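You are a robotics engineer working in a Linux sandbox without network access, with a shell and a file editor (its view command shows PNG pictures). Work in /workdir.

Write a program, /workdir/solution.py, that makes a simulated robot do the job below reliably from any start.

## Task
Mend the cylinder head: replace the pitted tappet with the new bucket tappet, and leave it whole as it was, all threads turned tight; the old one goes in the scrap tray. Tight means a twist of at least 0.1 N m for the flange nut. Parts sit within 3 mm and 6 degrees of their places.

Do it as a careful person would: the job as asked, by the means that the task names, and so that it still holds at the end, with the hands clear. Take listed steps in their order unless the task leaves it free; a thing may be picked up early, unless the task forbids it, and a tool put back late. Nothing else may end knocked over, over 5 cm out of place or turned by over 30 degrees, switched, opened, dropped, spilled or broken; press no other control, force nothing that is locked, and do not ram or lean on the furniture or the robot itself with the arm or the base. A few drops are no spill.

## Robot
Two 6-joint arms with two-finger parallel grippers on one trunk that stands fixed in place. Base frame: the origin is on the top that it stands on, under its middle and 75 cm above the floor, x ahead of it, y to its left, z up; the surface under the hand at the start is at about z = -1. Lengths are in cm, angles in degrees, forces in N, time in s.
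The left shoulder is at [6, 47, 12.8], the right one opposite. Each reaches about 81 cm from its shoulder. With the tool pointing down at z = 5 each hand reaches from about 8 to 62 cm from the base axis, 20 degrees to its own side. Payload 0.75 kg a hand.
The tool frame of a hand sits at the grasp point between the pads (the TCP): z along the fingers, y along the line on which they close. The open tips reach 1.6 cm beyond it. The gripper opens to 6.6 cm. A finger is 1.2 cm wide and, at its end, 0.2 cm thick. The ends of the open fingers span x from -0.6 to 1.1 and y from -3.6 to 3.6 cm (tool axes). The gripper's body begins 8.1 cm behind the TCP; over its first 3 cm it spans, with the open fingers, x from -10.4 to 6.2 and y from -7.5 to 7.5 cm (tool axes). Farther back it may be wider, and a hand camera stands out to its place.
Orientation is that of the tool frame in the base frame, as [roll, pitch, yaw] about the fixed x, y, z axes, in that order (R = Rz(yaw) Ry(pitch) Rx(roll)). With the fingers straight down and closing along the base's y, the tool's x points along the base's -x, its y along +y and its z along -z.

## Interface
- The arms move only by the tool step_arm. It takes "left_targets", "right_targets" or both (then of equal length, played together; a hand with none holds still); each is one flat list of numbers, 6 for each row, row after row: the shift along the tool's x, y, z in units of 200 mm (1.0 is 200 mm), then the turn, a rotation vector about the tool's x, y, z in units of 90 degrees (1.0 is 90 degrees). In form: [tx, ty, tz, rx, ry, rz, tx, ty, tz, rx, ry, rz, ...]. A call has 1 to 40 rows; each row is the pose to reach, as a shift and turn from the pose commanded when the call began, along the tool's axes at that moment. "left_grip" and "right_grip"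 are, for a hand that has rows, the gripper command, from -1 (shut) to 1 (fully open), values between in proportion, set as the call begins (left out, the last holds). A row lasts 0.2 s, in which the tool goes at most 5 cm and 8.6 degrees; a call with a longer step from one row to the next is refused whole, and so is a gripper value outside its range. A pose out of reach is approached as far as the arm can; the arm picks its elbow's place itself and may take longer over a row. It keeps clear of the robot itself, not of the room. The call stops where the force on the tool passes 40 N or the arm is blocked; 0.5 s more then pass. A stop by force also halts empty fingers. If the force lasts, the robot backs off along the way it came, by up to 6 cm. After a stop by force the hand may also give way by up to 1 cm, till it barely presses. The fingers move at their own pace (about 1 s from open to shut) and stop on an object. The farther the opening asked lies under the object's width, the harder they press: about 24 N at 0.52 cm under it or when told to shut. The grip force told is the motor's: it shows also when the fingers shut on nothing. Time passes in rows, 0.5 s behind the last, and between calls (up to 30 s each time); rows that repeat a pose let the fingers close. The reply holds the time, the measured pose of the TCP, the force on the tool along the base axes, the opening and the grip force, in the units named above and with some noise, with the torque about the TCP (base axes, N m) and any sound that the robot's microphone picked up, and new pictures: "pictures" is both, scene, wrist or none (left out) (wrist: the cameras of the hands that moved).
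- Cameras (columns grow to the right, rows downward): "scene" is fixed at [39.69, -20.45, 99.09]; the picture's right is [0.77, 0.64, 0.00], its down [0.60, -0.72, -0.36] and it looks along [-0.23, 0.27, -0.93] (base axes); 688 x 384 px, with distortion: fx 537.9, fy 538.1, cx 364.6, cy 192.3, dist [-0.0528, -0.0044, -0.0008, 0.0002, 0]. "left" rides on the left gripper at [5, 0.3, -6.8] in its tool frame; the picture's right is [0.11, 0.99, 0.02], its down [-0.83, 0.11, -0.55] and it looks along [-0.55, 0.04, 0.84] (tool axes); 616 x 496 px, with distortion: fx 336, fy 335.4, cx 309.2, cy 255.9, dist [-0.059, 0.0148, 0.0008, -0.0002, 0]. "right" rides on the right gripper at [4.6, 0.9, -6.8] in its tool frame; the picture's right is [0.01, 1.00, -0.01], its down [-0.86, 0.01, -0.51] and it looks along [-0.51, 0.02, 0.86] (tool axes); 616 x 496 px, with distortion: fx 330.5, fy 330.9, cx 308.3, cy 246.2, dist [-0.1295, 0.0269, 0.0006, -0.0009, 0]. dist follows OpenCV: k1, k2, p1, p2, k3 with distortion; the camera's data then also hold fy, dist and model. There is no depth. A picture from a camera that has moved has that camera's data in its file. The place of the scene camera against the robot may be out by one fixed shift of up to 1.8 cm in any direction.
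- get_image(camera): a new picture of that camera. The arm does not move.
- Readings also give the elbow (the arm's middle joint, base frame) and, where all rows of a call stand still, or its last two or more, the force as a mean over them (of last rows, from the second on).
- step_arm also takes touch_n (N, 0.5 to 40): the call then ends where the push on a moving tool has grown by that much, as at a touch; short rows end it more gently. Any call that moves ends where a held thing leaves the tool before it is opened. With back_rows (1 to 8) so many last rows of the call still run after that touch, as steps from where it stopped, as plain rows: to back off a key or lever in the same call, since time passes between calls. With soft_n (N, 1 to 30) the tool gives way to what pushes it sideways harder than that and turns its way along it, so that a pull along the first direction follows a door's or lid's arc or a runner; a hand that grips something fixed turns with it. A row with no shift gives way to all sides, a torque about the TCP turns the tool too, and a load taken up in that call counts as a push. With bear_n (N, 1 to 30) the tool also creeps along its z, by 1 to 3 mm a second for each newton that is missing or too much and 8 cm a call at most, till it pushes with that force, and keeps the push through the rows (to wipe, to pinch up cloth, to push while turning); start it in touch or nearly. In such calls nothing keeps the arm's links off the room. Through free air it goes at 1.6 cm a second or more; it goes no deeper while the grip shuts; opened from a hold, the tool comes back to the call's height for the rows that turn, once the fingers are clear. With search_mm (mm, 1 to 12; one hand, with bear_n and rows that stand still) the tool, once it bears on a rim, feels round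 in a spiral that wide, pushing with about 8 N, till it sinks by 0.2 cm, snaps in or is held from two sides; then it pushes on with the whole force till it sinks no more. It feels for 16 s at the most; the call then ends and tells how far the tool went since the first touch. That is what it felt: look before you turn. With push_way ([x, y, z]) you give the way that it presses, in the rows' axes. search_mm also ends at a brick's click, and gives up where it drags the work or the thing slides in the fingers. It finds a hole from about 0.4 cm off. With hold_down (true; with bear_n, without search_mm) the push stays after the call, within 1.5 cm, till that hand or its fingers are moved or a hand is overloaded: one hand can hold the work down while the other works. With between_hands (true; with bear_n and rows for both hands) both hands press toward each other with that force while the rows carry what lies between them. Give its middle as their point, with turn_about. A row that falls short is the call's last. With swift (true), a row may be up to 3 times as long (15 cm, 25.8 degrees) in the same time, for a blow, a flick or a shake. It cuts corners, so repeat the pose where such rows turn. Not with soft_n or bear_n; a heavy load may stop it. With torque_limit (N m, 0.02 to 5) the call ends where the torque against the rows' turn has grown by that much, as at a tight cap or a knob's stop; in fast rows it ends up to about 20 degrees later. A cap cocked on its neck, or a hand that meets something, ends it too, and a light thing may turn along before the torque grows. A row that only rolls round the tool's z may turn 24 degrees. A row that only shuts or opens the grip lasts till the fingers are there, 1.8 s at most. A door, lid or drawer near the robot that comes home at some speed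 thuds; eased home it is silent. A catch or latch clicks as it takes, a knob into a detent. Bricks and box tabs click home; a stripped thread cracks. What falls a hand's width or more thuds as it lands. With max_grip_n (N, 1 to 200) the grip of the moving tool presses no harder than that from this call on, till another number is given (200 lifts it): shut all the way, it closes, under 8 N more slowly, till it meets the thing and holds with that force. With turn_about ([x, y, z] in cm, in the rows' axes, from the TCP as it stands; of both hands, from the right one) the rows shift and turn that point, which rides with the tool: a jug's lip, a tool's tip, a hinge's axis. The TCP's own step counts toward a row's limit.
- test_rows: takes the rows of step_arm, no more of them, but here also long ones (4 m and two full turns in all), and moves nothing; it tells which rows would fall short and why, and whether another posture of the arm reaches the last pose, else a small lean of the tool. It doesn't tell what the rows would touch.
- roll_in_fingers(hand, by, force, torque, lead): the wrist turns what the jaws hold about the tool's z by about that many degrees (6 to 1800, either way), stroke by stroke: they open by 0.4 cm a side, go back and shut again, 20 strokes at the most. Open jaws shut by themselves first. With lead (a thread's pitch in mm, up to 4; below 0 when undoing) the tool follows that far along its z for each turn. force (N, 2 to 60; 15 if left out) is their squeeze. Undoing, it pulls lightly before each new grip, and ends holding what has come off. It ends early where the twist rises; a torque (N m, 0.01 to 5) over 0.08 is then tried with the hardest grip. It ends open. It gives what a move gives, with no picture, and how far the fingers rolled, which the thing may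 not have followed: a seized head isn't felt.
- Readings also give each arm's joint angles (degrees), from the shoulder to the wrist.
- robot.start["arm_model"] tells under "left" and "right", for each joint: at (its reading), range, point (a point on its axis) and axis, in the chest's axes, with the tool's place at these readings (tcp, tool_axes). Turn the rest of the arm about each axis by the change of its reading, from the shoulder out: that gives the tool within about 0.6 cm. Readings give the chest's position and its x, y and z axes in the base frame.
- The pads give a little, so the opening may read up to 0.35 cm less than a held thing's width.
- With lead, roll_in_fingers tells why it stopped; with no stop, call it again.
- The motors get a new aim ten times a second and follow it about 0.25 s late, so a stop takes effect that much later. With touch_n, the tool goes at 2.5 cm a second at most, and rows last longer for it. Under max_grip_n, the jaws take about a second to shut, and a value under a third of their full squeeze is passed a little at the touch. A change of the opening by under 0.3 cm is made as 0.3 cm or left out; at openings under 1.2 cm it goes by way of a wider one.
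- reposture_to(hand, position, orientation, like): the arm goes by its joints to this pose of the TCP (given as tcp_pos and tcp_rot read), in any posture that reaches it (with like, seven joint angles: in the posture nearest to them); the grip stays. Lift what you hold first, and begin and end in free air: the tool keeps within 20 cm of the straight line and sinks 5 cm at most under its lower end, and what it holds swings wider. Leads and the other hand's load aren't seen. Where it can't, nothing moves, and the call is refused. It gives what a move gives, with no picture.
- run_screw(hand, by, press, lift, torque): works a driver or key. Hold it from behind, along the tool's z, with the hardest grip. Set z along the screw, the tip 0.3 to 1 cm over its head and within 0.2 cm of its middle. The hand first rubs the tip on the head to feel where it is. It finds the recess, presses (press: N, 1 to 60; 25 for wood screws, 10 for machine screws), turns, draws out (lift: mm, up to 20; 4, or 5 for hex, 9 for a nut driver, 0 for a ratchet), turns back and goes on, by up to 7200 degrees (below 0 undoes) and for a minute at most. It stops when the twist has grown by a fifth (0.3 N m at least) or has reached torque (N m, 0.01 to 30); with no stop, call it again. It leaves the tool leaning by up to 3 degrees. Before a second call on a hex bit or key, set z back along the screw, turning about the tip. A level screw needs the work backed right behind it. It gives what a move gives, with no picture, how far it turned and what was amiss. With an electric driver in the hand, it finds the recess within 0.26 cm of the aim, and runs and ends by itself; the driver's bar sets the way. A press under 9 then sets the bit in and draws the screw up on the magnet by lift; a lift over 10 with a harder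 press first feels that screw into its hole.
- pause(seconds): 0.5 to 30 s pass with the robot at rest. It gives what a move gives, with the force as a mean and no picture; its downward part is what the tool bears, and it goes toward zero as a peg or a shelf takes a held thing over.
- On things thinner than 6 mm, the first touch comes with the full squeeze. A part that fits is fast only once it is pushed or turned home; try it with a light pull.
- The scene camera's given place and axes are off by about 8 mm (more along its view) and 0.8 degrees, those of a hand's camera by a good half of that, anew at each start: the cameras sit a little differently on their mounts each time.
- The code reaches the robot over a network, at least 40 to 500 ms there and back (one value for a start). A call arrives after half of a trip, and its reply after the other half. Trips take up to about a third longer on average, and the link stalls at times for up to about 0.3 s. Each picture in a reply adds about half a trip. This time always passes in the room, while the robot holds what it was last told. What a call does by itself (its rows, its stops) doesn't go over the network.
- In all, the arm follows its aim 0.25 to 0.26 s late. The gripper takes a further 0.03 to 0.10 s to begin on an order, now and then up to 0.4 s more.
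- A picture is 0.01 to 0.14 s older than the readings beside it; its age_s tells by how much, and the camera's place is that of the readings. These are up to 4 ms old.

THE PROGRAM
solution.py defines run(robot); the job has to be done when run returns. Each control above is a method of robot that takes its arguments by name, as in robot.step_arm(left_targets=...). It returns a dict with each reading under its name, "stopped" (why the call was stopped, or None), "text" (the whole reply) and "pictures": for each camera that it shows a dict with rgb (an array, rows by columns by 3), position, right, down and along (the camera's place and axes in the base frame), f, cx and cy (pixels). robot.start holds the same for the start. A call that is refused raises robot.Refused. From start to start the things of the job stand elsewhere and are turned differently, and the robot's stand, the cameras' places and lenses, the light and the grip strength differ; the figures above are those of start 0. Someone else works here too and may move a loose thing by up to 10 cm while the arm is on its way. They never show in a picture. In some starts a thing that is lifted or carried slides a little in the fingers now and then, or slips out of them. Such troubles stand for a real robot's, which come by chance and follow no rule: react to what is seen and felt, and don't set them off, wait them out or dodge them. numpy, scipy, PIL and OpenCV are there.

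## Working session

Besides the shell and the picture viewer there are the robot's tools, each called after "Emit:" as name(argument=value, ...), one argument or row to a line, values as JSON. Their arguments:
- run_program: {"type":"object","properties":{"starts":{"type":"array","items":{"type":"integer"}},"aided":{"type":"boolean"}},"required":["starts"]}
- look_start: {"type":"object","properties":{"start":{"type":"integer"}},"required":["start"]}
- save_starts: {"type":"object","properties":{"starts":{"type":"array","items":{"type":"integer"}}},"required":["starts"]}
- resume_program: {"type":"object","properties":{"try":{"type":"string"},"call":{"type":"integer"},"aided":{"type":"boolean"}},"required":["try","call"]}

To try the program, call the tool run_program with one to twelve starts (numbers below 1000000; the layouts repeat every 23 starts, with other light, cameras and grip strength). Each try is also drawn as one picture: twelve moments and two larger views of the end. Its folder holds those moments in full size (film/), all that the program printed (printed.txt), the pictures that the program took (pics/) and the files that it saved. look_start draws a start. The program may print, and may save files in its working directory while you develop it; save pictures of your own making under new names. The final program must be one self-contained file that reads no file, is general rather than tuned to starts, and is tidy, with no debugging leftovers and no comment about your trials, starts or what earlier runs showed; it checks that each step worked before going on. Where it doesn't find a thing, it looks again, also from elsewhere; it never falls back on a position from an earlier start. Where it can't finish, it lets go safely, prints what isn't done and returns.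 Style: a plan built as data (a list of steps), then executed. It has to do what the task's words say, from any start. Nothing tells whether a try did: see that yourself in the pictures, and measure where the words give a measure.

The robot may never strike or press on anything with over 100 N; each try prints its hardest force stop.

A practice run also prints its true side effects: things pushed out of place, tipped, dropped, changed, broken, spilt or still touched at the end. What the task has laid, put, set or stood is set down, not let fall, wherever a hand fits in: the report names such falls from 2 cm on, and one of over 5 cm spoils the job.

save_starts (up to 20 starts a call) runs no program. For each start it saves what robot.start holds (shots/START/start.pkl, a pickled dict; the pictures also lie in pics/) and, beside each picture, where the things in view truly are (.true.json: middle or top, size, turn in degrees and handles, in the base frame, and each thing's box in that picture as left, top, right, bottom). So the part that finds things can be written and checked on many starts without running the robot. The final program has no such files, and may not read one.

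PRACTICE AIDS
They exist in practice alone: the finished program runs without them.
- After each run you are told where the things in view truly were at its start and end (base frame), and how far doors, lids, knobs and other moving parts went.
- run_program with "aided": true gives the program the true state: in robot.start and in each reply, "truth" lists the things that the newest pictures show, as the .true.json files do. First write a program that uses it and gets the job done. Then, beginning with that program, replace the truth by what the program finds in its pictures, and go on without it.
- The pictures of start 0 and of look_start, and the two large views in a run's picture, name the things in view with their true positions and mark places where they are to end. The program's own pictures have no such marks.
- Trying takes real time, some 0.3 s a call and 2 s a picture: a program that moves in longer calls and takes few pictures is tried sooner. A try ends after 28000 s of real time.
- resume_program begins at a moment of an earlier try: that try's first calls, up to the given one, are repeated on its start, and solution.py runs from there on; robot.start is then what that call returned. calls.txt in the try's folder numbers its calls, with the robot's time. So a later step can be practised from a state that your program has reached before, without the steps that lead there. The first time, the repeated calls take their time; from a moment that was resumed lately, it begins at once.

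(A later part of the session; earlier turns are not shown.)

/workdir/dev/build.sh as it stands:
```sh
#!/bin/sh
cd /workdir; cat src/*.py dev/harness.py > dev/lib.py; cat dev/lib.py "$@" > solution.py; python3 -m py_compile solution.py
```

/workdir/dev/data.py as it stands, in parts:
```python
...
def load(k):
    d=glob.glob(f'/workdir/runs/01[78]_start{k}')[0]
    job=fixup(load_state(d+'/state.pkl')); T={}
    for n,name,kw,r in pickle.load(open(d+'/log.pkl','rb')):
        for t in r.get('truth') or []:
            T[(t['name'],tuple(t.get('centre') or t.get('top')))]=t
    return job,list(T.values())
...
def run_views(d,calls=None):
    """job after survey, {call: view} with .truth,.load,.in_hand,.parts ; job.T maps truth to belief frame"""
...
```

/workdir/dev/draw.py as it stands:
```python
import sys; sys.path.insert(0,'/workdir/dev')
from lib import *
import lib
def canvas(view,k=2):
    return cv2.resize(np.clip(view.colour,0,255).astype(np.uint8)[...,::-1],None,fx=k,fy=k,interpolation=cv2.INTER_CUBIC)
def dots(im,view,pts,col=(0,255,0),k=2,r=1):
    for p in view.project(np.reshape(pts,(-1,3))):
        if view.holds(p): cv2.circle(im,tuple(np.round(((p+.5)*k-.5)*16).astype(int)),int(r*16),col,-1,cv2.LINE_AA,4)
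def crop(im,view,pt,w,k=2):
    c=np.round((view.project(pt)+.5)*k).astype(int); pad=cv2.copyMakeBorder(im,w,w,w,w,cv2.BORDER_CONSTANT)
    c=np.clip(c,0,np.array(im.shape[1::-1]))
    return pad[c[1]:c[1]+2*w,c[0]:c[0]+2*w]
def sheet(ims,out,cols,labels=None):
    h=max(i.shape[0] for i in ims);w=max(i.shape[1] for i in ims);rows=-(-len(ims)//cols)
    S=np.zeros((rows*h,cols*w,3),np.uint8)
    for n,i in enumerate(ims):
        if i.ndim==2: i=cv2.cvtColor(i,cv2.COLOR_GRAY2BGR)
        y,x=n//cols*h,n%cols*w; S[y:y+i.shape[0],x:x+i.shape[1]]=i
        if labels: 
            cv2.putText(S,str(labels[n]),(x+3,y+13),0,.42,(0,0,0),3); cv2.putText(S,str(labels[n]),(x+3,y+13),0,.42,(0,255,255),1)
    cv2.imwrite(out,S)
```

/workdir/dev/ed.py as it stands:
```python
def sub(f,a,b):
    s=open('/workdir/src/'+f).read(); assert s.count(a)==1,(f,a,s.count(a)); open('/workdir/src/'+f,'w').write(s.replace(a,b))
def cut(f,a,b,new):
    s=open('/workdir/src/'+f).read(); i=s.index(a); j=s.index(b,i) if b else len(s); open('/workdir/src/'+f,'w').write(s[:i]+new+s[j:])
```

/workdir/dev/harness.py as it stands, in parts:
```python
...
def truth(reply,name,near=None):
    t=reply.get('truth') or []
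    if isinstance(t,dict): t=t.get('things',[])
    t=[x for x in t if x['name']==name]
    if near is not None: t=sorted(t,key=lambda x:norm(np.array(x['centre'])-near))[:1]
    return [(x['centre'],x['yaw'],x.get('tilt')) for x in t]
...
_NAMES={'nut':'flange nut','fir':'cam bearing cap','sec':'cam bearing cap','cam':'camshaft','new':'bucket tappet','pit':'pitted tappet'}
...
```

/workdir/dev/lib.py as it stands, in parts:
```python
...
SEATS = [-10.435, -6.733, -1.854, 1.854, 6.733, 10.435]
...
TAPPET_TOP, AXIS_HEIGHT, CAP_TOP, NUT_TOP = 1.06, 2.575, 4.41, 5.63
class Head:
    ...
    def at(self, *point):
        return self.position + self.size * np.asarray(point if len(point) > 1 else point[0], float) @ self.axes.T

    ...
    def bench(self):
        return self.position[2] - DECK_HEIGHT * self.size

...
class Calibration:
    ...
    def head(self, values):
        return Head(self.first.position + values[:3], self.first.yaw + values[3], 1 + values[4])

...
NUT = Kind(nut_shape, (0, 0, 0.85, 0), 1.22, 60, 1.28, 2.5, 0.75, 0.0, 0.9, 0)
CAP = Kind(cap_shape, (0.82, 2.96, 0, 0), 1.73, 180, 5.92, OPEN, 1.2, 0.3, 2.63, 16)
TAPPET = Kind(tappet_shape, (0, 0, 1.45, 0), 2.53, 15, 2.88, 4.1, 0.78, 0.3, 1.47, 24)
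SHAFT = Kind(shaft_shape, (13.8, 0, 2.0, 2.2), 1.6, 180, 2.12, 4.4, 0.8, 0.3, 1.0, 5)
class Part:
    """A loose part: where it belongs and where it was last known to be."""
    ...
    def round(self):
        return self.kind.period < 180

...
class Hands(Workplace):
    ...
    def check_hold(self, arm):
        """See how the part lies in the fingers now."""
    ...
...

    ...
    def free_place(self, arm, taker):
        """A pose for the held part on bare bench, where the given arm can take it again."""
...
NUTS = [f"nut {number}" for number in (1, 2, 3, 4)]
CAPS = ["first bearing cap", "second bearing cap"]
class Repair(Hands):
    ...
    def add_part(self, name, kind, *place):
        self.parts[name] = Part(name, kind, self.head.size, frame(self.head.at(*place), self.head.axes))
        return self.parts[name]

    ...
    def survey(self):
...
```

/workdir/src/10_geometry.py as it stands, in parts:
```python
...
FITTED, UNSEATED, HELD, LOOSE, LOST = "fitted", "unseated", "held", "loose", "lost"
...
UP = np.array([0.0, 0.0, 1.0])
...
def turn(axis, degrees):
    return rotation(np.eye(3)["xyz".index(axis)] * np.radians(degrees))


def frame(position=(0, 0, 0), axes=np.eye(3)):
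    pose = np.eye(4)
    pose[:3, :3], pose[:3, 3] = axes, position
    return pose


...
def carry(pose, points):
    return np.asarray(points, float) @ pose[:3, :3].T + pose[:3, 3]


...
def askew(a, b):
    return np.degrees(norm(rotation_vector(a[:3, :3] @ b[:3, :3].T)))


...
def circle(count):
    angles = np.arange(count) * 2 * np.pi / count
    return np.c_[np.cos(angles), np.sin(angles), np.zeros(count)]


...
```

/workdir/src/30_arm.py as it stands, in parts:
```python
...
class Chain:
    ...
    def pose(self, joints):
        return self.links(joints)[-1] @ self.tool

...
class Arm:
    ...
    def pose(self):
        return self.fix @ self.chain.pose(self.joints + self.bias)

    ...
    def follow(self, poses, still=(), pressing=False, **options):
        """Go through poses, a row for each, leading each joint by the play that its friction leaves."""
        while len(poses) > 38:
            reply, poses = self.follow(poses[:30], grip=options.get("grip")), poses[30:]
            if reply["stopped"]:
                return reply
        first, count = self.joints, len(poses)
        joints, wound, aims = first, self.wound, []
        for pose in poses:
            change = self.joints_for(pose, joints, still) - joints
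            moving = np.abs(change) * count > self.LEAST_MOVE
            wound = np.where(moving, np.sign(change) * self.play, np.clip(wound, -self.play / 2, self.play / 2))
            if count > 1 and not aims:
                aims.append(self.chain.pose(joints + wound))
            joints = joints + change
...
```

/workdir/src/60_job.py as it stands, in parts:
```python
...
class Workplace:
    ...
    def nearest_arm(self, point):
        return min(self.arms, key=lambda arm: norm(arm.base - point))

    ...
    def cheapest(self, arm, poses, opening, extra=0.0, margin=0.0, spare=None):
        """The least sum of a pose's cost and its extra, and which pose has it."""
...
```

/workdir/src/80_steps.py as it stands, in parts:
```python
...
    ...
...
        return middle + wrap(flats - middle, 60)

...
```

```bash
                poses.append(pose)
                trace("  candidate", part.name, score, pose[:3, 3]) if len(poses) < 4 else None
        return poses

    def confirm(self, part, poses):
        """Take a closer look at likely poses until one proves to be the part."""
        for pose in poses:
            arm = self.nearest_arm(pose[:3, 3])
            view = self.look_at(arm, pose[:3, 3], 15) or self.look_at(arm, pose[:3, 3], 24)
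            pose = view and self.sight(view, part, pose, 1.5)
            if pose is not None:
                part.pose, part.state = pose, LOOSE
                return True
        return False

    def find(self, part):
        """Search around the place where a part was last known to be."""
        if part.home is not None and norm((part.pose - part.home)[:2, 3]) < 2:
            view = self.look_at(self.nearest_arm(part.position), part.home[:3, 3], 15)
            if view:
                self.check_seated(view, part)
        middle = np.r_[part.position[:2], self.head.bench + 1]
        for point in middle + np.r_[np.zeros((1, 3)), 11 * circle(5), 24 * circle(8)]:
            if part.state == LOST and self.bench.openness(point[None])[0] > 0.25:
                view = self.look_at(self.nearest_arm(point), point, 27)
                if view:
                    self.confirm(part, self.candidates([view], part, point, 18)[:2])
        if part.state == LOST:
            raise Trouble(f"the {part.name} was not found")

    def check_hold(self, arm):
        """See how the part lies in the fingers now."""
        part, view = arm.load, self.look(arm)
        view.covered = np.zeros_like(view.covered)
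        last, axes = view.tool @ arm.in_hand, view.tool[:3, :3]
        pad = view.tool @ frame([0.3, 0, TIP - 0.5])
        slides = grid(np.arange(-0.9, 0.91, 0.15), [0], np.arange(-0.6, 1.21, 0.15)).reshape(-1, 3)
        pose, score = fit_shape(view, part.shape, last, [0.1, 0.05, 0.05, 1, 1.5, 1], axes)
        for tilts in np.array_split(np.arange(-30, 31, 2 if part.kind is SHAFT else 6), 3):
            slid = best_match(view, part.shape, [pad @ frame(axes=turn("y", tilt)) @ inv(pad) @ last for tilt in tilts],
                              slides @ axes.T, 0.002 * np.abs(tilts)[:, None] + 0.08 * norm(slides, axis=1))
            slid, rival = fit_shape(view, part.shape, slid, [0.2, 0.05, 0.1, 1, 3, 1], axes)
            if rival - 0.06 > score:
                pose, score = slid, rival - 0.06
        trace_part("  hold", self, view, part, pose, "score", score, "slid", axes.T @ (pose - last)[:3, 3], np.degrees(axes.T @ rotation_vector(pose[:3, :3] @ last[:3, :3].T)))
        if score > self.CLEAR_MATCH - 0.08:
            arm.in_hand = inv(view.tool) @ pose
        part.pose = view.tool @ arm.in_hand

    def holder(self, part):
        return next((arm for arm in self.arms if arm.load is part), None)

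    def close_on(self, arm, part):
        arm.stay(grip=0, look=True)
        self.look(arm)
        if abs(arm.opening + 0.1 - part.kind.width * part.size) > 0.3:
            trace("  opening", arm.opening)
            self.let_go(arm, part)
            raise Trouble(f"the fingers did not close on the {part.name}")
        self.note_load(arm, part)

    def note_load(self, arm, part):
        """The pads have drawn the part to the middle and square to them."""
        in_hand = inv(arm.pose) @ part.pose
        normal = in_hand[:3, :3] @ unit(in_hand[1, :3] * {CAP: [0, 1, 0], SHAFT: [0, 1, 1]}.get(part.kind, FLAT))
        arm.in_hand = frame(in_hand[:3, 3] * [1, 0, 1], rotation(np.cross(normal, [0, 1, 0])) @ in_hand[:3, :3])
        if part.kind is NUT:
            arm.in_hand = arm.in_hand @ frame(axes=turn("z", wrap(yaw_of(inv(arm.in_hand)), 60)))
        arm.load, arm.held_width, part.state = part, arm.opening, HELD
        self.check_hold(arm)

    def let_go(self, arm, part):
        """Open the fingers, ease the push and rise."""
        arm.load = None
        arm.move(arm.pose, grip=max(part.kind.opening, arm.opening + 0.6))
        arm.move(shifted(arm.pose, 3.5 * UP), 1.0, look=True)
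        return self.look(arm)

    def fitting_costs(self, arm, part):
        """The holds with which a part can be taken from its place or put there, their leans and their costs."""
        holds, leans = part.holds(part.kind.lean)
        return holds, leans, 0.01 * np.abs(leans) + self.costs(arm, part.home @ holds, part.kind.opening, spare=part)

    def take_out(self, part, preferred):
        """Grip a part in its place on the head and lift it clear."""
        choices = {arm: self.fitting_costs(arm, part) for arm in self.arms}
        arm = min(self.arms, key=lambda arm: choices[arm][2].min() + 0.3 * (arm is not preferred))
        holds, _, costs = choices[arm]
        goal = part.pose @ holds[costs.argmin()]
        trace(" take_out", part.name, arm.side, "cost", costs.min(), "yaw", yaw_of(goal), "lean", between(goal[:3, 2], -UP))
        above = shifted(goal, (part.kind.depth + part.kind.block[3] + 0.7) * UP)
        self.travel(arm, shifted(above, max(0, self.head.at(0, 0, 8.2)[2] - above[2, 3]) * UP), part.kind.opening, True)
        self.look(arm)
        if arm.position[2] > above[2, 3] + 1.5:
            arm.settle(frame([*goal[:2, 3], arm.position[2]], goal[:3, :3]), 0.2, 1.0)
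            arm.move(above, 1.0, look=True)
            self.look(arm)
        arm.settle(above, 0.12, 0.3)
        arm.move(goal, 0.4)
        arm.settle(goal, 0.15, 0.2, 2)
        self.close_on(arm, part)
        arm.move(shifted(arm.pose, (part.kind.entry + 1.2) * UP), 0.3, look=True)
        self.check_hold(arm)

    def pick(self, arm, part, hold):
        """Pick a part off the bench; False if it turns out to lie otherwise than was thought."""
        for height, reach in ((4.0, 1.5), (part.kind.depth + part.kind.block[3] / 2 + 0.8, 0.45)):
            before = part.pose
            self.travel(arm, shifted(part.pose @ hold, height * UP), part.kind.opening, True)
            pose = self.sight(self.look(arm), part, part.pose, reach)
            if pose is None:
                part.state = LOST
                raise Trouble(f"the {part.name} is no longer where it was")
            part.pose = pose
            if askew(pose, before) > 15 and not part.round:
                return False
        goal = part.pose @ hold
        arm.settle(shifted(goal, height * UP), 0.1, 0.3)
        arm.move(goal, 0.4)
        arm.settle(goal, 0.12, 0.17, 3)
        self.close_on(arm, part)
        arm.move(shifted(arm.pose, 2 * UP), 0.7)
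        return True

    def fetch(self, part, holds, extras, limit):
        """Pick up a loose part in the easiest way, given each arm's extra costs; None if no way is easy enough."""
        for _ in range(3):
            cost, index, arm = min(((*self.cheapest(arm, part.pose @ holds, part.kind.opening, extra, spare=part), arm)
                                    for arm, extra in extras.items()), key=lambda choice: choice[0])
            trace(" fetch", part.name, arm.side, "cost", cost, "yaw", yaw_of(part.pose @ holds[index]), "lean", between(holds[index][:3, 2], -UP))
            if cost > limit:
                return None
            if self.pick(arm, part, holds[index]):
                return arm
        raise Trouble(f"the {part.name} does not stay as it was seen")

    def take_anyhow(self, part, preferred):
        holds, leans = part.holds(self.STEEPEST_LEAN)
        extras = {arm: 0.008 * np.abs(leans) + 0.3 * (arm is not preferred) for arm in self.arms}
        arm = self.holder(part) or self.fetch(part, holds, extras, 2.5)
        if arm is None:
            raise Trouble(f"the {part.name} lies out of reach")
        return arm

    def room_for(self, part, poses):
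        """How much bare bench is left round a part in each pose, and how far it is from the edge or something large."""
        centres, radius = part.footprint()
        points = np.einsum("nij,kj->nki", poses[:, :3, :3], centres) + poses[:, None, :3, 3] - part.height * UP
        room, edge = self.bench.room(points)
        for other in self.parts.values():
            if other.state == LOOSE:
                room = np.minimum(room, other.distance(points))
        return room.min(axis=1) - radius, edge.min(axis=1)

    def free_place(self, arm, taker):
        """A pose for the held part on bare bench, where the given arm can take it again."""
        part = arm.load
        spots = self.bench.cells[::2, ::2][self.bench.bare[::2, ::2]] + part.height * UP
        turns = np.arange(-180, 180, 15 if part.kind is SHAFT else 30)
        axes = [turn("z", yaw_of(part.pose) + angle) for angle in turns]
        poses = np.array([frame(spot, each) for spot in spots for each in axes])
        room, edge = self.room_for(part, poses)
        spots = poses[:, :3, 3]
        extra = (0.06 * np.maximum(0, 3.5 - room) ** 2 + 0.025 * np.maximum(0, 10 - edge) + 9 * (room < 0.8)
                 + 0.004 * norm((spots - self.head.position) * FLAT, axis=1)
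                 + 0.0003 * np.resize(np.abs(turns), len(poses)))
        if taker is arm:
            extra += 0.015 * np.maximum(0, 14 - np.abs(spots[:, 1]))
        else:
            extra += taker.chain.strain(np.array([frame(spot, down(bearing(spot - taker.base), -part.kind.lean / 2))
                                                  for spot in spots[::len(axes)]])).repeat(len(axes))
        cost, index = self.cheapest(arm, poses @ inv(arm.in_hand), part.kind.opening, extra)
        trace(" free_place", part.name, poses[index][:3, 3], yaw_of(poses[index]), "room", room[index], "cost", cost)
        if cost > 9:
            raise Trouble(f"there is no room for the {part.name} on the bench")
        return poses[index]

    def press(self, arm, goal, pace=0.25, look=False):
        """Push down a little beyond a pose; tells how far above it the tool stays."""
        arm.move(shifted(goal, -0.45 * UP), pace, pressing=True, look=look)
        trace("  press", arm.position - goal[:3, 3], arm.reading("contact_force"), arm.reply["stopped"])
        return arm.position[2] - goal[2, 3]

    def set_down(self, arm, pose):
        """Lower the held part until it stands, and let go; tells whether it is then seen there."""
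        part = arm.load
        goal = pose @ inv(arm.in_hand)
        self.travel(arm, shifted(goal, UP))
        for lower in (0, 0.45, 0.9):
            if self.press(arm, shifted(goal, -lower * UP)) > -0.22:
                break
        part.pose, part.state = frame(part.position, turn("z", yaw_of(part.pose))), LOST
        pose = self.sight(self.let_go(arm, part), part, part.pose, 0.9)
        if pose is not None:
            part.pose, part.state = pose, LOOSE
        return pose is not None

    def park(self, arm, taker):
        """Stand the held part on a free place, after a look that the place is still free."""
        part = arm.load
        for _ in range(5):
            pose, in_hand = self.free_place(arm, taker), arm.in_hand
            self.travel(arm, shifted(pose @ inv(in_hand), 6 * UP), look=True)
            self.check_hold(arm)
            self.bench.revise(self.look_past(arm))
            if self.room_for(part, pose[None])[0][0] > 0.5 and askew(in_hand, arm.in_hand) < 6:
                break
        if not self.set_down(arm, pose):
            raise Trouble(f"the {part.name} does not stand where it was put")

    def fitting_pose(self, arm):
        """The pose in which the held part is best put in its place, and its cost; a round part goes in at any turn."""
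        part = arm.load
        turns = range(0, 360, 15) if part.round else [0]
        poses = np.array([part.home @ frame(axes=turn("z", angle)) for angle in turns])
        cost, index = self.cheapest(arm, poses @ inv(arm.in_hand), part.kind.opening)
        return poses[index], cost

    def holds_well(self, arm):
        kind = arm.load.kind
        return (between(arm.in_hand[2, :3], -UP) < kind.lean + 8 and abs(arm.in_hand[0, 3] - kind.aside) < 0.4 + kind.aside
                and self.fitting_pose(arm)[1] < 1.7)

    def take_for_fitting(self, part, arms):
        """Get a part into a hand as it must be held to go in its place, by way of a better place if need be."""
        taker, extras = self.nearest_arm(part.home[:3, 3]), {}
        if self.holder(part) in arms and self.holds_well(self.holder(part)):
            return self.holder(part)
        for arm in arms:
            holds, leans, costs = self.fitting_costs(arm, part)
            extras[arm] = np.array([costs[leans == lean].min() for lean in leans]) if part.round else costs
        for limit in (0.8, 1.3, 1.7):
            arm = not self.holder(part) and self.fetch(part, holds, extras, limit)
            if arm:
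                return arm
            self.park(self.take_anyhow(part, taker), taker)
        raise Trouble(f"the {part.name} cannot be gripped for fitting")

    def hover(self, arm, pose, within, aside=np.zeros(3)):
        """Bring the held part to just above its pose on the head; aside keeps it off a neighbour on its way down."""
        part = arm.load
        low = shifted(pose, (part.kind.entry * part.size + 0.5) * UP)
        high = shifted(pose, (self.head.at(0, 0, STUD_TOP + 1.5)[2] + part.height - pose[2, 3]) * UP + aside)
        if norm((part.pose - pose)[:2, 3]) > 0.7 or askew(part.pose, pose) > 6:
            self.travel(arm, high @ inv(arm.in_hand), look=True)
            self.check_hold(arm)
            if not self.holds_well(arm):
                raise Trouble(f"the {part.name} has turned in the fingers")
            arm.settle(high @ inv(arm.in_hand), 0.2, 0.6)
        arm.move(shifted(low, aside / 2) @ inv(arm.in_hand), 0.8, look=True)
        self.check_hold(arm)
        arm.settle(low @ inv(arm.in_hand), within, 0.25, 8)
        trace("  hover", part.name, (part.pose - low)[:3, 3], askew(part.pose, low))

    def seat(self, arm, aside):
        """Lower the held part into its place, feeling for the way in where it does not go by itself."""
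        part, pose = arm.load, self.fitting_pose(arm)[0]
        entry = part.kind.entry * part.size
        for attempt in range(5):
            self.hover(arm, pose, 0.06, aside * (attempt == 0))
            goal = pose @ inv(arm.in_hand)
            if self.press(arm, shifted(goal, (entry - 0.6) * UP), 0.2) > 0.05:
                arm.stay(2, bear_n=6, search_mm=3)
                trace("  searched", arm.position - goal[:3, 3], arm.reply["stopped"])
                if arm.position[2] - goal[2, 3] > entry - 0.55:
                    continue
            for height in np.arange(0, entry - 0.6, 0.8)[::-1]:
                if height < arm.position[2] - goal[2, 3] and self.press(arm, shifted(goal, height * UP)) > 0.25:
                    break
            self.check_hold(arm)
            if part.position[2] - pose[2, 3] < 0.35:
                part.state = LOST
                self.check_seated(self.let_go(arm, part), part)
                return
        arm.move(shifted(arm.pose, (entry + 1) * UP), 0.5)
        self.park(arm, arm)


E
cat > src/80_steps.py <<'E'
# ---------------------------------------------------------------------------------------------------- the nuts

PITCH, FREE_RISE = 0.125, 0.73
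TIGHT = 0.13


class NutTurner:
    """A hand that turns one nut on its stud, stroke by stroke; way is 1 to undo it and -1 to do it up."""
    LONG, SHORT = 120, 60

    def __init__(self, hands, nut, way):
        self.hands, self.nut, self.way = hands, nut, way
        self.arm = hands.nearest_arm(nut.home[:3, 3])
        self.rise = self.top = FREE_RISE * nut.size
        self.yaw = self.stroke_start(hands.head.yaw + 90)

    def stroke_start(self, flats):
        """The tool's yaw on the nut's flats from which a stroke stays clear of the wrist's limit and of the mast."""
        middle = -10 * self.arm.sign - self.way * self.LONG / 2
        return middle + wrap(flats - middle, 60)

    def on_nut(self, above=0.0):
        rise = np.clip(self.rise, 0, self.top)
        return frame(self.nut.home[:3, 3] + (rise + above + TIP - NUT.depth) * UP, down(self.yaw))

    def gauge(self):
        """See how high the nut sits on its stud and how it is turned."""
        nut, view = self.nut, self.hands.look(self.arm)
        pose = best_match(view, nut.shape, [nut.home @ frame(axes=turn("z", yaw)) for yaw in range(0, 60, 10)],
                          np.arange(-0.1, 1.1, 0.1)[:, None] * UP)
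        pose, score = fit_shape(view, nut.shape, pose, [0.02, 0.02, 0.5, 0.5, 0.5, 10])
        trace_part("  gauge", self.hands, view, nut, pose, "score", score)
        if score < Hands.CLEAR_MATCH - 0.05:
            nut.state = LOST
            raise Trouble(f"the {nut.name} is not seen on its stud")
        nut.pose = frame([*nut.home[:2, 3], pose[2, 3]], turn("z", yaw_of(pose)))
        return pose[2, 3] - nut.home[2, 3]

    def engage(self):
        """Bring the open fingers down beside the nut's flats."""
        self.hands.travel(self.arm, self.on_nut(2.0), NUT.opening, True)
        self.rise = float(np.clip(self.gauge(), 0, self.top))
        self.yaw = self.stroke_start(yaw_of(self.nut.pose))
        self.arm.settle(self.on_nut(1.4), 0.12, 0.3)
        self.arm.move(self.on_nut(), 0.4)

    def stroke(self, firm, gauged=False):
        """Go back to the flats, grip and turn; tells whether the twist ended it.

        A firm stroke is short and slow, with the nut in the middle of the pads, which lies beside the tool's axis.
        """
        arm, degrees = self.arm, self.way * (self.SHORT if firm else self.LONG)
        if abs(self.yaw - arm.yaw) > 3 or arm.opening < 2:
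            arm.spin(self.yaw - arm.yaw, grip=NUT.opening, look=gauged)
        if gauged:
            seen = self.gauge()
            self.rise = seen if abs(seen - self.rise) > 0.22 else self.rise
        goal = shifted(self.on_nut(), -0.25 * firm * down(self.yaw + degrees / 3)[:, 0])
        arm.settle(goal, 0.12 if firm else 0.22, 0.18, 4)
        self.rise += PITCH * degrees / 360
        options = {"torque_limit": TIGHT} if self.way < 0 else {}
        reply = arm.spin(degrees, (self.on_nut() - goal)[2, 3], 6 if firm else 23.9, grip=0, **options)
        trace("  stroke", firm, arm.position - goal[:3, 3], "rise", self.rise, "turned", arm.yaw - self.yaw, "open", arm.opening, "T", arm.reading("torque")[2], (reply["stopped"] or "")[25:60])
        if arm.opening < 0.7 * NUT.width:
            self.hands.let_go(arm, self.nut)
            raise Trouble(f"the fingers came off the {self.nut.name}")
        return "torque grew" in (reply["stopped"] or "")

    def comes_off(self):
        """Pull lightly, and lift the nut clear if it follows."""
        arm, nut, held = self.arm, self.nut, self.arm.pose
        arm.move(shifted(held, 0.8 * UP), 0.3, pressing=True)
        trace("  lift test", arm.position[2] - held[2, 3], self.rise)
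        if arm.position[2] - held[2, 3] < 0.52:
            arm.move(held)
            return False
        arm.move(shifted(held, 1.7 * UP), 0.3, look=True)
        if arm.position[2] - held[2, 3] < 1.2 or arm.opening < 0.7 * NUT.width:
            self.hands.let_go(arm, nut)
            raise Trouble(f"the {nut.name} stayed on its stud")
        nut.pose = arm.pose @ inv(held) @ frame(nut.home[:3, 3] + self.top * UP, turn("z", yaw_of(held)))
        self.hands.note_load(arm, nut)
        return True

    def undo(self):
        self.engage()
        for count in range(28):
            self.stroke(firm=count == 0, gauged=count % 7 == 6)
            if self.rise > self.top + 0.04 and self.comes_off():
                return
        self.hands.let_go(self.arm, self.nut)
        raise Trouble(f"the {self.nut.name} does not come off")

    def start(self):
        """Set the held nut on its stud and turn it into the thread."""
        arm, nut = self.arm, self.nut
        pose = nut.home @ frame(axes=turn("z", self.yaw - yaw_of(nut.home @ inv(arm.in_hand))))
        self.hands.hover(arm, pose, 0.08)
        self.hands.press(arm, shifted(pose @ inv(arm.in_hand), (self.top + 0.25) * UP), 0.15)
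        arm.load, nut.state = None, FITTED
        self.rise -= PITCH * self.LONG / 360
        arm.spin(-self.LONG, self.rise - self.top, 12)

    def do_up(self):
        """Turn the nut until the twist rises; gives the number of strokes that this took."""
        for count in range(40):
            if self.stroke(firm=self.rise < 0.09, gauged=count % 6 == 5) and self.rise < 0.25:
                break
        self.hands.let_go(self.arm, self.nut)
        if self.gauge() > 0.22 or count == 39:
            raise Trouble(f"the {self.nut.name} does not go down onto its cap")
        return count + 1


# ---------------------------------------------------------------------------------------------------- the repair

NUTS = [f"nut {number}" for number in (1, 2, 3, 4)]
CAPS = ["first bearing cap", "second bearing cap"]


class Repair(Hands):
    """The steps of the repair. Each can be tried again from wherever it broke off."""

    def __init__(self, robot):
        super().__init__(robot)
        self.tray = None

    def add_part(self, name, kind, *place):
        self.parts[name] = Part(name, kind, self.head.size, frame(self.head.at(*place), self.head.axes))
        return self.parts[name]

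    def flange_seen(self, head):
        flange = Shape(head.size).prism(1.86 * circle(24)[:, ::-1] - [15.77, 0, 0], [1.25, 0, 0], 0.3)
        pose, steps = frame(head.at(0, 0, AXIS_HEIGHT), head.axes), [-0.2, 0, 0.2]
        return sum(edge_scores(view, view.edge_maps(2), flange, pose, grid(steps, steps, [0]).reshape(-1, 3)).max() ** 2
                   for view in self.views)

    def survey(self):
        self.views, self.calibration = [], None
        for arm in self.arms:
            self.calibrate(arm)
        self.head = max((Head(self.head.position, self.head.yaw - half, self.head.size) for half in (0, 180)),
                        key=self.flange_seen)
        self.bench = Bench(self.head, self.views)
        self.tray = self.bench.find_tray(self.views)
        for name, place in zip(NUTS, product(BEARINGS, (-STUD_SPAN, STUD_SPAN))):
            self.add_part(name, NUT, *place, NUT_TOP)
        for name, bearing_x in zip(CAPS, BEARINGS):
            self.add_part(name, CAP, bearing_x, 0, CAP_TOP)
        self.add_part("camshaft", SHAFT, 0, 0, AXIS_HEIGHT)
        trace_survey(self)

    def find_spare(self, name):
        if name not in self.parts:
            new = self.add_part(name, TAPPET, 0, 0, TAPPET_TOP)
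            new.home, new.state = None, LOST
            self.confirm(new, self.candidates(self.views, new, [15, 0], [35, 48])[:4])
        self.locate(name)

    def locate(self, name):
        part = self.parts[name]
        if part.state == LOST:
            self.find(part)
        return part

    def take_off(self, name):
        part = self.locate(name)
        arm = self.nearest_arm(part.home[:3, 3])
        if part.state == FITTED and part.kind is NUT:
            NutTurner(self, part, 1).undo()
        elif part.state in (FITTED, UNSEATED):
            self.take_out(part, arm)
        if part.state == HELD:
            self.park(self.holder(part), arm)

    def spot_pitted(self, name):
        """The pitted tappet is the one with a rusty top."""
        rust, looks = np.zeros(len(SEATS)), 0
        for along in (-4, 4, 0, -8, 8):
            view = self.look_at(self.nearest_arm(self.head.position), self.head.at(along, 0, TAPPET_TOP), 20)
            if view is None:
                continue
            pixels = view.project(self.head.at(np.array([1.15 * circle(16) + [seat, 0, TAPPET_TOP] for seat in SEATS])))
            warmth = view.sample(pixels, np.ascontiguousarray(self.bench.tints(view).real)) * view.shows(pixels)
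            rust, looks = np.maximum(rust, np.percentile(warmth, 60, axis=1)), looks + 1
            trace("  rust", rust)
            if looks > 1 and rust.max() > np.sort(rust)[-2] + 0.12:
                self.add_part(name, TAPPET, SEATS[rust.argmax()], 0, TAPPET_TOP)
                return
        raise Trouble("no tappet looks pitted")

    def look_for_tray(self, arms):
        """Find the tray where it last was, or around that place; False if these arms see it nowhere."""
        middle = self.head.at(0, 0, -DECK_HEIGHT) if self.tray is None else self.tray
        for point in middle + np.r_[np.zeros((1, 3)), 11 * circle(5), 24 * circle(8)]:
            view = self.look_at(min(arms, key=lambda arm: norm(arm.base - point)), point, 25)
            seen = view and self.bench.find_tray([view])
            trace("  tray", point, seen)
            if seen is not None:
                self.tray = seen
                return True
        return False

    def tray_pose(self, arm):
        """The pose in which the held part is best stood in the tray; None if that is out of the arm's reach."""
        poses = np.array([frame(self.tray + arm.load.height * UP + shift, turn("z", yaw))
                          for shift in np.r_[np.zeros((1, 3)), circle(6)] for yaw in range(0, 360, 15)])
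        extra = 0.1 * norm((poses[:, :3, 3] - self.tray) * FLAT, axis=1)
        cost, index = self.cheapest(arm, poses @ inv(arm.in_hand), TAPPET.opening, extra)
        trace(" tray_pose", arm.side, self.tray, cost)
        return poses[index] if cost < (2.0 if arm is self.nearest_arm(self.tray) else 0.9) else None

    def scrap(self, name):
        old = self.locate(name)
        if self.tray is None and not self.look_for_tray([self.holder(old)] if old.state == HELD else self.arms):
            raise Trouble("the scrap tray was not found")
        if old.state in (FITTED, UNSEATED):
            self.take_out(old, self.nearest_arm(self.tray))
        for _ in range(6):
            before = self.tray
            arm = self.take_anyhow(old, self.nearest_arm(before))
            if self.tray_pose(arm) is None or not self.look_for_tray([arm]):
                self.park(arm, self.nearest_arm(before))
            elif norm(self.tray - before) < 2 and self.tray_pose(arm) is not None:
                self.check_hold(arm)
                self.set_down(arm, self.tray_pose(arm))
                old.state = LOOSE
                return
        raise Trouble(f"the {name} did not get into the tray")

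    def put_back(self, name, aside=np.zeros(3)):
        part = self.locate(name)
        if part.state == UNSEATED:
            self.take_out(part, self.busy)
        if part.state != FITTED:
            self.seat(self.take_for_fitting(part, self.arms), aside)
        if part.state != FITTED:
            raise Trouble(f"the {name} does not sit in its place")

    def fit_tappet(self, name, old_name):
        home = self.parts[name].home = self.parts[old_name].home
        gap = min((self.head.local(home[:3, 3])[0] - bearing_x for bearing_x in BEARINGS), key=abs)
        self.put_back(name, 0.3 * np.sign(gap) * self.head.axes[:, 0])

    def screw_on(self, name):
        nut = self.locate(name)
        turner = NutTurner(self, nut, -1)
        if nut.state == FITTED:
            turner.engage()
        else:
            self.take_for_fitting(nut, [turner.arm])
            turner.start()
        turner.do_up()

    def tighten(self, name):
        """A tight nut resists a fresh grip on its flats from the first stroke on."""
        turner = NutTurner(self, self.locate(name), -1)
        turner.engage()
        turner.rise = 0.0
        if turner.do_up() > 1:
            raise Trouble(f"the {name} still turns")

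    def withdraw(self):
        if self.busy:
            self.travel(self.busy, self.home(self.busy), look=True)


@dataclass(frozen=True)
class Step:
    title: str
    action: object
    names: tuple = ()

    def __str__(self):
        return self.title.format(*self.names)


def for_each(names, title, action):
    return [Step(title, action, (name,)) for name in names]


PLAN = [
    Step("look over the bench", Repair.survey),
    Step("find the {}", Repair.find_spare, ("new tappet",)),
    *for_each(NUTS + CAPS + ["camshaft"], "take the {} off and lay it aside", Repair.take_off),
    Step("find the {}", Repair.spot_pitted, ("pitted tappet",)),
    Step("put the {} in the scrap tray", Repair.scrap, ("pitted tappet",)),
    Step("fit the {} in place of the {}", Repair.fit_tappet, ("new tappet", "pitted tappet")),
    *for_each(["camshaft"] + CAPS, "put the {} back", Repair.put_back),
    *for_each(NUTS, "screw the {} on", Repair.screw_on),
    *for_each(NUTS, "turn the {} tight", Repair.tighten),
    Step("take the hands clear", Repair.withdraw),
]


def perform(repair, step, tries=5):
    for _ in range(tries):
        try:
            trace("STEP", step)
            return step.action(repair, *step.names)
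        except Trouble as trouble:
            trace("TROUBLE", trouble)
            last = trouble
    raise last


def run(robot):
    repair = Repair(robot)
    trace_job(repair)
    for index, step in enumerate(PLAN):
        try:
            perform(repair, step)
        except Trouble as trouble:
            print(f"Stopped: {trouble}. Not done: {'; '.join(map(str, PLAN[index:index + 1]))}.")
            return
    print("The head is mended.")
E
sed -i "s/if h.covers(c): out=/if h.covers(c) and part.home is not None: out=/" dev/harness.py
sh dev/build.sh; python3 -m pyflakes solution.py 2>/dev/null | head
```

```text
(no output)
```

```bash
cd /workdir/dev && python3 - <<'E'
from ed import *
sub('80_steps.py','''        return "torque grew" in''','''        if reply["stopped"]:
            self.yaw = self.stroke_start(arm.yaw)
        return "torque grew" in''')
E
sh build.sh; cat > t2.py <<'E'
from data import *
rng=np.random.default_rng(0); lib.trace=lambda *a:print(*[round(float(x),2) if isinstance(x,(float,np.floating)) else x for x in a])
for d in('020_start0','020_start1'):
    job,V=run_views(d,lambda c,l,p:l and 'tappet' in l and c<740)
    for c,v in V.items():
        part=Part(v.load,TAPPET,job.head.size,v.parts[v.load][0]); arm=v.arm; arm.load=part; arm.reply=v.reply; v.head=job.head
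        t=truth(v.reply,lib._NAMES[part.name[:3]],carry(inv(job.T),part.position))[0]
        if t[2]>4: continue
        cen=carry(job.T,t[0]); ih=inv(v.tool)@frame(cen+part.height/2*UP); ih[1,3]=0
        job.look=lambda arm:v
        arm.in_hand=ih; print(d[-1],c,arm.side,end=' '); t0=time.time(); job.check_hold(arm); a=arm.in_hand; t0=time.time()-t0
        tr=lib.trace; lib.trace=lambda *a:None; e=[]
        for k in range(3):
            pad=frame([.3,0,1.1]); arm.in_hand=pad@frame([rng.uniform(-.4,.4),0,rng.uniform(-.4,.1)],turn('y',rng.uniform(-15,15)))@inv(pad)@a; job.check_hold(arm); e.append((round(norm((arm.in_hand-a)[:3,3]),2),round(askew(a,arm.in_hand))))
        lib.trace=tr; print('      ',e,round(t0,1))
E
python3 t2.py | sed 's/  */ /g' | paste - - | sed 's/ home \[[^]]*\]//; s/ at \[[^]]*\]//; s/slid \[[^]]*\] \[[^]]*\]//' | cut -c1-200
```

```text
0 36 left hold new tappet tilt 0.4 ERR [ 0.09 -0.16 0.08] ttilt 0 score 0.69 	 [(0.0, 0), (0.01, 0), (0.0, 0)] 0.4
0 38 left hold new tappet tilt 1.7 ERR [ 0.19 -0.1 0.06] ttilt 1 score 0.62 	 [(0.0, 0), (0.0, 0), (0.19, 3)] 0.3
0 296 right hold pitted tappet tilt 0.5 ERR [ 0.08 0.03 -0.02] ttilt 0 score 0.76 	 [(0.01, 0), (0.0, 0), (0.01, 0)] 0.3
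0 315 right hold new tappet tilt 0.4 ERR [ 0.17 0.06 -0.03] ttilt 0 score 0.69 	 [(0.01, 0), (0.01, 0), (0.0, 0)] 0.3
0 317 right hold new tappet tilt 3.0 ERR [ 0.02 0.01 -0.09] ttilt 3 score 0.76 	 [(0.01, 0), (0.01, 0), (0.02, 0)] 0.3
0 319 right hold new tappet tilt 0.7 ERR [ 0.07 0.03 -0.05] ttilt 1 score 0.78 	 [(0.01, 0), (0.0, 0), (0.0, 0)] 0.4
0 326 right hold new tappet tilt 0.5 ERR [ 0.04 -0.06 -0.02] ttilt 0 score 0.86 	 [(0.0, 0), (0.02, 0), (0.01, 0)] 0.3
0 639 left hold pitted tappet tilt 0.6 ERR [0.15 0.18 0.08] ttilt 0 score 0.71 	 [(0.05, 1), (0.02, 0), (0.0, 0)] 0.3
0 642 left hold pitted tappet tilt 2.1 ERR [-0.07 0.12 -0.35] ttilt 2 score 0.67 	 [(0.01, 0), (0.0, 0), (0.01, 0)] 0.3
0 644 left hold pitted tappet tilt 1.5 ERR [ 0.06 -0.02 -0.27] ttilt 2 score 0.75 	 [(0.05, 1), (0.1, 2), (0.04, 0)] 0.4
0 646 left hold pitted tappet tilt 2.1 ERR [-0.17 0.09 -0.4 ] ttilt 2 score 0.69 	 [(0.01, 0), (0.0, 0), (0.0, 0)] 0.4
0 647 left hold pitted tappet tilt 0.7 ERR [ 0.14 -0. 0.06] ttilt 0 score 0.76 	 [(0.09, 2), (0.09, 1), (0.09, 1)] 0.4
0 659 left hold pitted tappet tilt 0.4 ERR [ 0.22 -0.08 0.07] ttilt 0 score 0.69 	 [(0.0, 0), (0.0, 0), (0.01, 0)] 0.3
0 662 left hold pitted tappet tilt 0.9 ERR [ 0.03 0.05 -0.18] ttilt 1 score 0.77 	 [(0.01, 0), (0.02, 0), (0.01, 0)] 0.3
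0 664 left hold pitted tappet tilt 1.1 ERR [-0.08 0.09 -0.32] ttilt 1 score 0.71 	 [(0.01, 0), (0.01, 0), (0.05, 1)] 0.3
0 666 left hold pitted tappet tilt 0.9 ERR [ 0.11 0.07 -0.24] ttilt 1 score 0.79 	 [(0.02, 0), (0.02, 0), (0.02, 0)] 0.3
0 667 left hold pitted tappet tilt 2.1 ERR [-0.13 0.09 -0.03] ttilt 1 score 0.74 	 [(0.12, 2), (0.12, 2), (0.12, 2)] 0.3
0 681 left hold pitted tappet tilt 0.3 ERR [-0.11 0.1 0.09] ttilt 0 score 0.75 	 [(0.01, 0), (0.02, 0), (0.02, 0)] 0.3
0 684 left hold pitted tappet tilt 1.5 ERR [-0.09 0.03 -0.24] ttilt 2 score 0.72 	 [(0.0, 0), (0.01, 0), (0.18, 3)] 0.3
0 686 left hold pitted tappet tilt 1.3 ERR [ 0.13 0.07 -0.25] ttilt 1 score 0.77 	 [(0.04, 0), (0.03, 0), (0.04, 0)] 0.3
0 688 left hold pitted tappet tilt 1.2 ERR [-0.15 0.06 -0.21] ttilt 1 score 0.71 	 [(0.0, 0), (0.14, 3), (0.01, 0)] 0.3
0 689 left hold pitted tappet tilt 1.9 ERR [ 0.25 -0.13 0.12] ttilt 2 score 0.73 	 [(0.03, 0), (0.01, 0), (0.01, 0)] 0.3
0 700 left hold pitted tappet tilt 0.4 ERR [ 0.21 -0.08 0.09] ttilt 0 score 0.67 	 [(0.0, 0), (0.0, 0), (0.0, 0)] 0.3
0 702 left hold pitted tappet tilt 2.6 ERR [-0.06 -0.08 -0.3 ] ttilt 2 score 0.61 	 [(0.0, 0), (0.0, 0), (0.0, 0)] 0.3
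0 703 left hold pitted tappet tilt 2.1 ERR [ 0.11 -0.1 -0.19] ttilt 2 score 0.76 	 [(0.02, 0), (0.02, 0), (0.02, 0)] 0.3
0 704 left hold pitted tappet tilt 2.7 ERR [-0.03 -0.14 -0.37] ttilt 2 score 0.66 	 [(0.12, 2), (0.03, 0), (0.01, 0)] 0.3
0 705 left hold pitted tappet tilt 1.3 ERR [ 0.23 -0.03 0.1 ] ttilt 1 score 0.71 	 [(0.0, 0), (0.0, 0), (0.0, 0)] 0.3
0 716 left hold pitted tappet tilt 0.2 ERR [-0.11 0.09 0.1 ] ttilt 0 score 0.76 	 [(0.01, 0), (0.01, 0), (0.01, 0)] 0.3
0 719 left hold pitted tappet tilt 1.7 ERR [-0.11 0.06 -0.2 ] ttilt 2 score 0.72 	 [(0.01, 0), (0.01, 0), (0.01, 0)] 0.3
0 721 left hold pitted tappet tilt 1.1 ERR [ 0.12 0.04 -0.26] ttilt 1 score 0.76 	 [(0.01, 1), (0.03, 0), (0.04, 0)] 0.3
0 723 left hold pitted tappet tilt 1.0 ERR [-0.07 0.14 -0.23] ttilt 2 score 0.71 	 [(0.0, 0), (0.0, 0), (0.0, 0)] 0.3
0 724 left hold pitted tappet tilt 1.9 ERR [ 0.18 -0.07 0.08] ttilt 2 score 0.72 	 [(0.01, 0), (0.01, 0), (0.05, 1)] 0.4
0 736 left hold pitted tappet tilt 0.2 ERR [-0.06 0.08 0.07] ttilt 0 score 0.76 	 [(0.01, 0), (0.01, 0), (0.01, 0)] 0.4
0 738 left hold pitted tappet tilt 1.7 ERR [ 0.13 0.11 -0.23] ttilt 2 score 0.78 	 [(0.03, 0), (0.02, 0), (0.07, 1)] 0.3
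0 739 left hold pitted tappet tilt 2.2 ERR [ 0.18 -0.07 -0.29] ttilt 2 score 0.73 	 [(0.01, 0), (0.01, 0), (0.02, 0)] 0.3
1 296 right hold pitted tappet tilt 0.2 ERR [ 0.07 -0.06 -0.07] ttilt 0 score 0.72 	 [(0.42, 24), (0.42, 22), (0.42, 24)] 0.3
1 310 right hold new tappet tilt 0.2 ERR [-0.03 -0.01 -0.04] ttilt 0 score 0.74 	 [(0.0, 0), (0.0, 0), (0.0, 0)] 0.3
1 312 right hold new tappet tilt 0.6 ERR [ 0.05 -0.03 -0.02] ttilt 1 score 0.77 	 [(0.0, 0), (0.01, 0), (0.0, 0)] 0.2
1 313 right hold new tappet tilt 0.4 ERR [ 0.05 -0.01 0.03] ttilt 1 score 0.73 	 [(0.02, 0), (0.0, 0), (0.0, 0)] 0.2
1 319 right hold new tappet tilt 0.5 ERR [ 0.07 -0.06 -0.01] ttilt 0 score 0.8 	 [(0.02, 0), (0.02, 0), (0.0, 0)] 0.3
```

```bash
cd /workdir/dev && cat >> data.py <<'E'
def layout(k):
    lib.Job=Repair; job,T=load(k); job.parts={}; job.busy=None
    for v in job.views: v.head=None
    for a in job.arms: a.load=None; a.base=a.chain.points[1]; a.sign=np.sign(a.base[1])
    views=job.views; c,t=job.calibrate,lib.trace_survey
    job.calibrate=lambda arm:setattr(job,'views',views); lib.trace_survey=lambda j:None; job.survey(); lib.trace_survey=t
    return job,T
E
cat > t3.py <<'E'
from data import *
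ims=[];lab=[]; log=[]
lib.trace=lambda *a:log.append(a)
for k in range(23):
    job,T=layout(k); t0=time.time(); log.clear()
    nt=[t for t in T if t['name']=='bucket tappet' and t['centre'][2]<4][0]
    new=job.add_part('new tappet',TAPPET,0,0,1); new.pose=frame([*nt['centre'][:2],job.head.bench+new.height]); new.state=LOOSE
    out=[]
    for n in NUTS+CAPS+['camshaft']:
        p=job.parts[n]; arm=job.nearest_arm(p.position); H,L,C=job.fitting_costs(arm,p); arm.load=p; p.state=HELD; arm.in_hand=inv(H[C.argmin()])
        p.pose=job.free_place(arm,arm); p.state=LOOSE; arm.load=None; out.append(f"{arm.side[0]}{C.min():.2f}/{log[-1][-1]:.2f}")
    seats=[]
    for s in SEATS:
        new.home=frame(job.head.at(s,0,TAPPET_TOP),job.head.axes); best=[]
        for arm in job.arms:
            H,L,C=job.fitting_costs(arm,new); ex=np.array([C[L==l].min() for l in L]); best.append(job.cheapest(arm,new.pose@H,TAPPET.opening,ex,spare=new)[0])
        seats.append(round(min(best),2))
    print(k,' '.join(out),'room %.1f'%log[-1][-3],seats,round(time.time()-t0))
    K=3; im=cv2.cvtColor(cv2.resize((job.bench.bare*120+60).astype(np.uint8),None,fx=K,fy=K,interpolation=0),cv2.COLOR_GRAY2BGR)
    for p in job.parts.values():
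        for q in carry(p.pose,p.shape.points[::3]): cv2.circle(im,(int((q[1]+65.5)*K),int((q[0]+30.5)*K)),1,{NUT:(0,255,0),CAP:(255,200,0),SHAFT:(0,0,255),TAPPET:(0,255,255)}[p.kind],-1)
    ims.append(im[::-1,::-1][30:,20:-20].copy()); lab.append(k)
sheet(ims,'../view/a.png',4,lab)
E
python3 t3.py
```

```text
0 r0.16/0.09 r0.16/0.09 r0.16/0.12 r0.16/0.12 r0.00/0.17 r0.00/0.17 r0.00/0.25 room 3.5 [0.3, 0.3, 0.25, 0.15, 0.25, 0.14] 4
1 r0.08/0.10 r0.08/0.12 r0.08/0.13 r0.08/0.14 r0.00/0.16 r0.00/0.17 r0.00/0.21 room 3.8 [0.07, 0.0, 0.1, 0.0, 0.1, 0.0] 4
2 l0.35/0.09 l0.35/0.09 r0.34/0.09 r0.34/0.09 l0.00/0.10 r0.00/0.15 r0.00/0.21 room 6.0 [0.24, 0.26, 0.25, 0.2, 0.24, 0.2] 4
3 r0.03/0.09 r0.03/0.13 r0.03/0.13 r0.03/0.14 r0.00/0.16 r0.00/0.16 r0.00/0.21 room 3.6 [0.37, 0.35, 0.44, 0.35, 0.44, 0.35] 4
4 r0.09/0.09 r0.10/0.13 r0.09/0.15 r0.09/0.17 r0.00/0.19 r0.00/0.20 r0.00/0.26 room 3.7 [0.07, 0.07, 0.16, 0.05, 0.13, 0.05] 4
5 l0.12/0.09 l0.13/0.11 r0.12/0.13 r0.12/0.15 l0.00/0.11 r0.00/0.16 r0.00/0.21 room 3.4 [0.12, 0.03, 0.1, 0.01, 0.1, 0.0] 4
6 r0.38/0.08 r0.38/0.08 r0.38/0.09 r0.38/0.09 r0.00/0.10 r0.00/0.11 r0.00/0.16 room 3.6 [0.01, 0.04, 0.1, 0.05, 0.1, 0.0] 4
7 r0.31/0.08 r0.31/0.09 l0.31/0.09 l0.31/0.10 r0.00/0.10 l0.00/0.13 r0.00/0.21 room 3.4 [0.0, 0.1, 0.03, 0.04, 0.1, 0.0] 3
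8 r0.04/0.09 r0.04/0.11 l0.05/0.09 l0.04/0.09 r0.00/0.14 l0.00/0.11 r0.00/0.29 room 4.6 [0.29, 0.29, 0.33, 0.29, 0.38, 0.29] 4
9 r0.17/0.10 r0.18/0.11 r0.17/0.11 r0.17/0.11 r0.00/0.14 r0.00/0.14 r0.00/0.19 room 3.4 [0.09, 0.06, 0.17, 0.06, 0.17, 0.05] 3
10 r0.14/0.13 r0.14/0.16 r0.14/0.17 r0.14/0.17 r0.00/0.18 r0.00/0.20 r0.00/0.25 room 3.7 [0.04, 0.0, 0.1, 0.0, 0.1, 0.0] 3
11 r0.35/0.08 r0.35/0.08 l0.36/0.09 l0.36/0.11 r0.00/0.09 l0.00/0.12 r0.00/0.24 room 2.7 [0.32, 1.71, 0.1, 0.05, 0.1, 0.0] 3
12 r0.03/0.08 r0.03/0.09 l0.03/0.10 l0.03/0.10 r0.00/0.09 l0.00/0.14 r0.00/0.22 room 3.1 [0.16, 0.16, 0.16, 0.16, 0.16, 0.16] 3
13 r0.22/0.09 r0.22/0.09 l0.22/0.09 l0.22/0.10 r0.00/0.11 l0.00/0.13 r0.00/0.23 room 3.4 [0.0, 0.06, 0.02, 0.02, 0.02, 0.0] 3
14 r0.06/0.11 r0.06/0.14 r0.06/0.15 r0.06/0.17 r0.00/0.17 r0.00/0.18 r0.00/0.22 room 3.8 [0.07, 0.0, 0.1, 0.0, 0.1, 0.0] 4
15 r0.07/0.09 r0.07/0.09 r0.07/0.10 r0.07/0.10 r0.00/0.12 r0.00/0.21 r0.00/0.24 room 3.1 [0.01, 0.11, 0.01, 0.11, 0.01, 0.0] 4
16 r0.06/0.11 r0.06/0.18 r0.06/0.19 r0.06/0.21 r0.00/0.22 r0.00/0.24 r0.00/0.71 room 1.1 [0.05, 0.05, 0.16, 0.05, 0.16, 0.05] 4
17 r0.22/0.09 r0.22/0.09 r0.22/0.13 r0.22/0.15 r0.00/0.20 r0.00/0.21 r0.00/0.29 room 3.4 [1.17, 2.67, 0.17, 0.14, 0.1, 0.0] 4
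18 r0.05/0.09 r0.05/0.09 l0.05/0.09 l0.05/0.09 r0.00/0.09 l0.00/0.12 r0.00/0.26 room 3.1 [0.32, 1.77, 0.17, 0.0, 0.16, 0.0] 3
19 r0.33/0.09 r0.34/0.11 r0.33/0.14 r0.33/0.15 r0.00/0.16 r0.00/0.18 r0.00/0.23 room 3.9 [0.07, 0.04, 0.1, 0.04, 0.07, 0.0] 4
20 r0.04/0.09 r0.04/0.13 r0.04/0.13 r0.04/0.15 r0.00/0.17 r0.00/0.18 r0.00/0.23 room 3.7 [0.27, 0.33, 0.29, 0.27, 0.27, 0.27] 4
21 l0.28/0.08 l0.28/0.10 r0.28/0.09 r0.28/0.11 l0.00/0.11 r0.00/0.11 r0.00/0.16 room 4.1 [0.19, 0.33, 0.1, 0.03, 0.1, 0.0] 4
22 r0.27/0.11 r0.27/0.12 r0.27/0.13 r0.27/0.14 r0.00/0.15 r0.00/0.16 r0.00/0.20 room 3.4 [0.0, 0.02, 0.1, 0.03, 0.1, 0.0] 3
```

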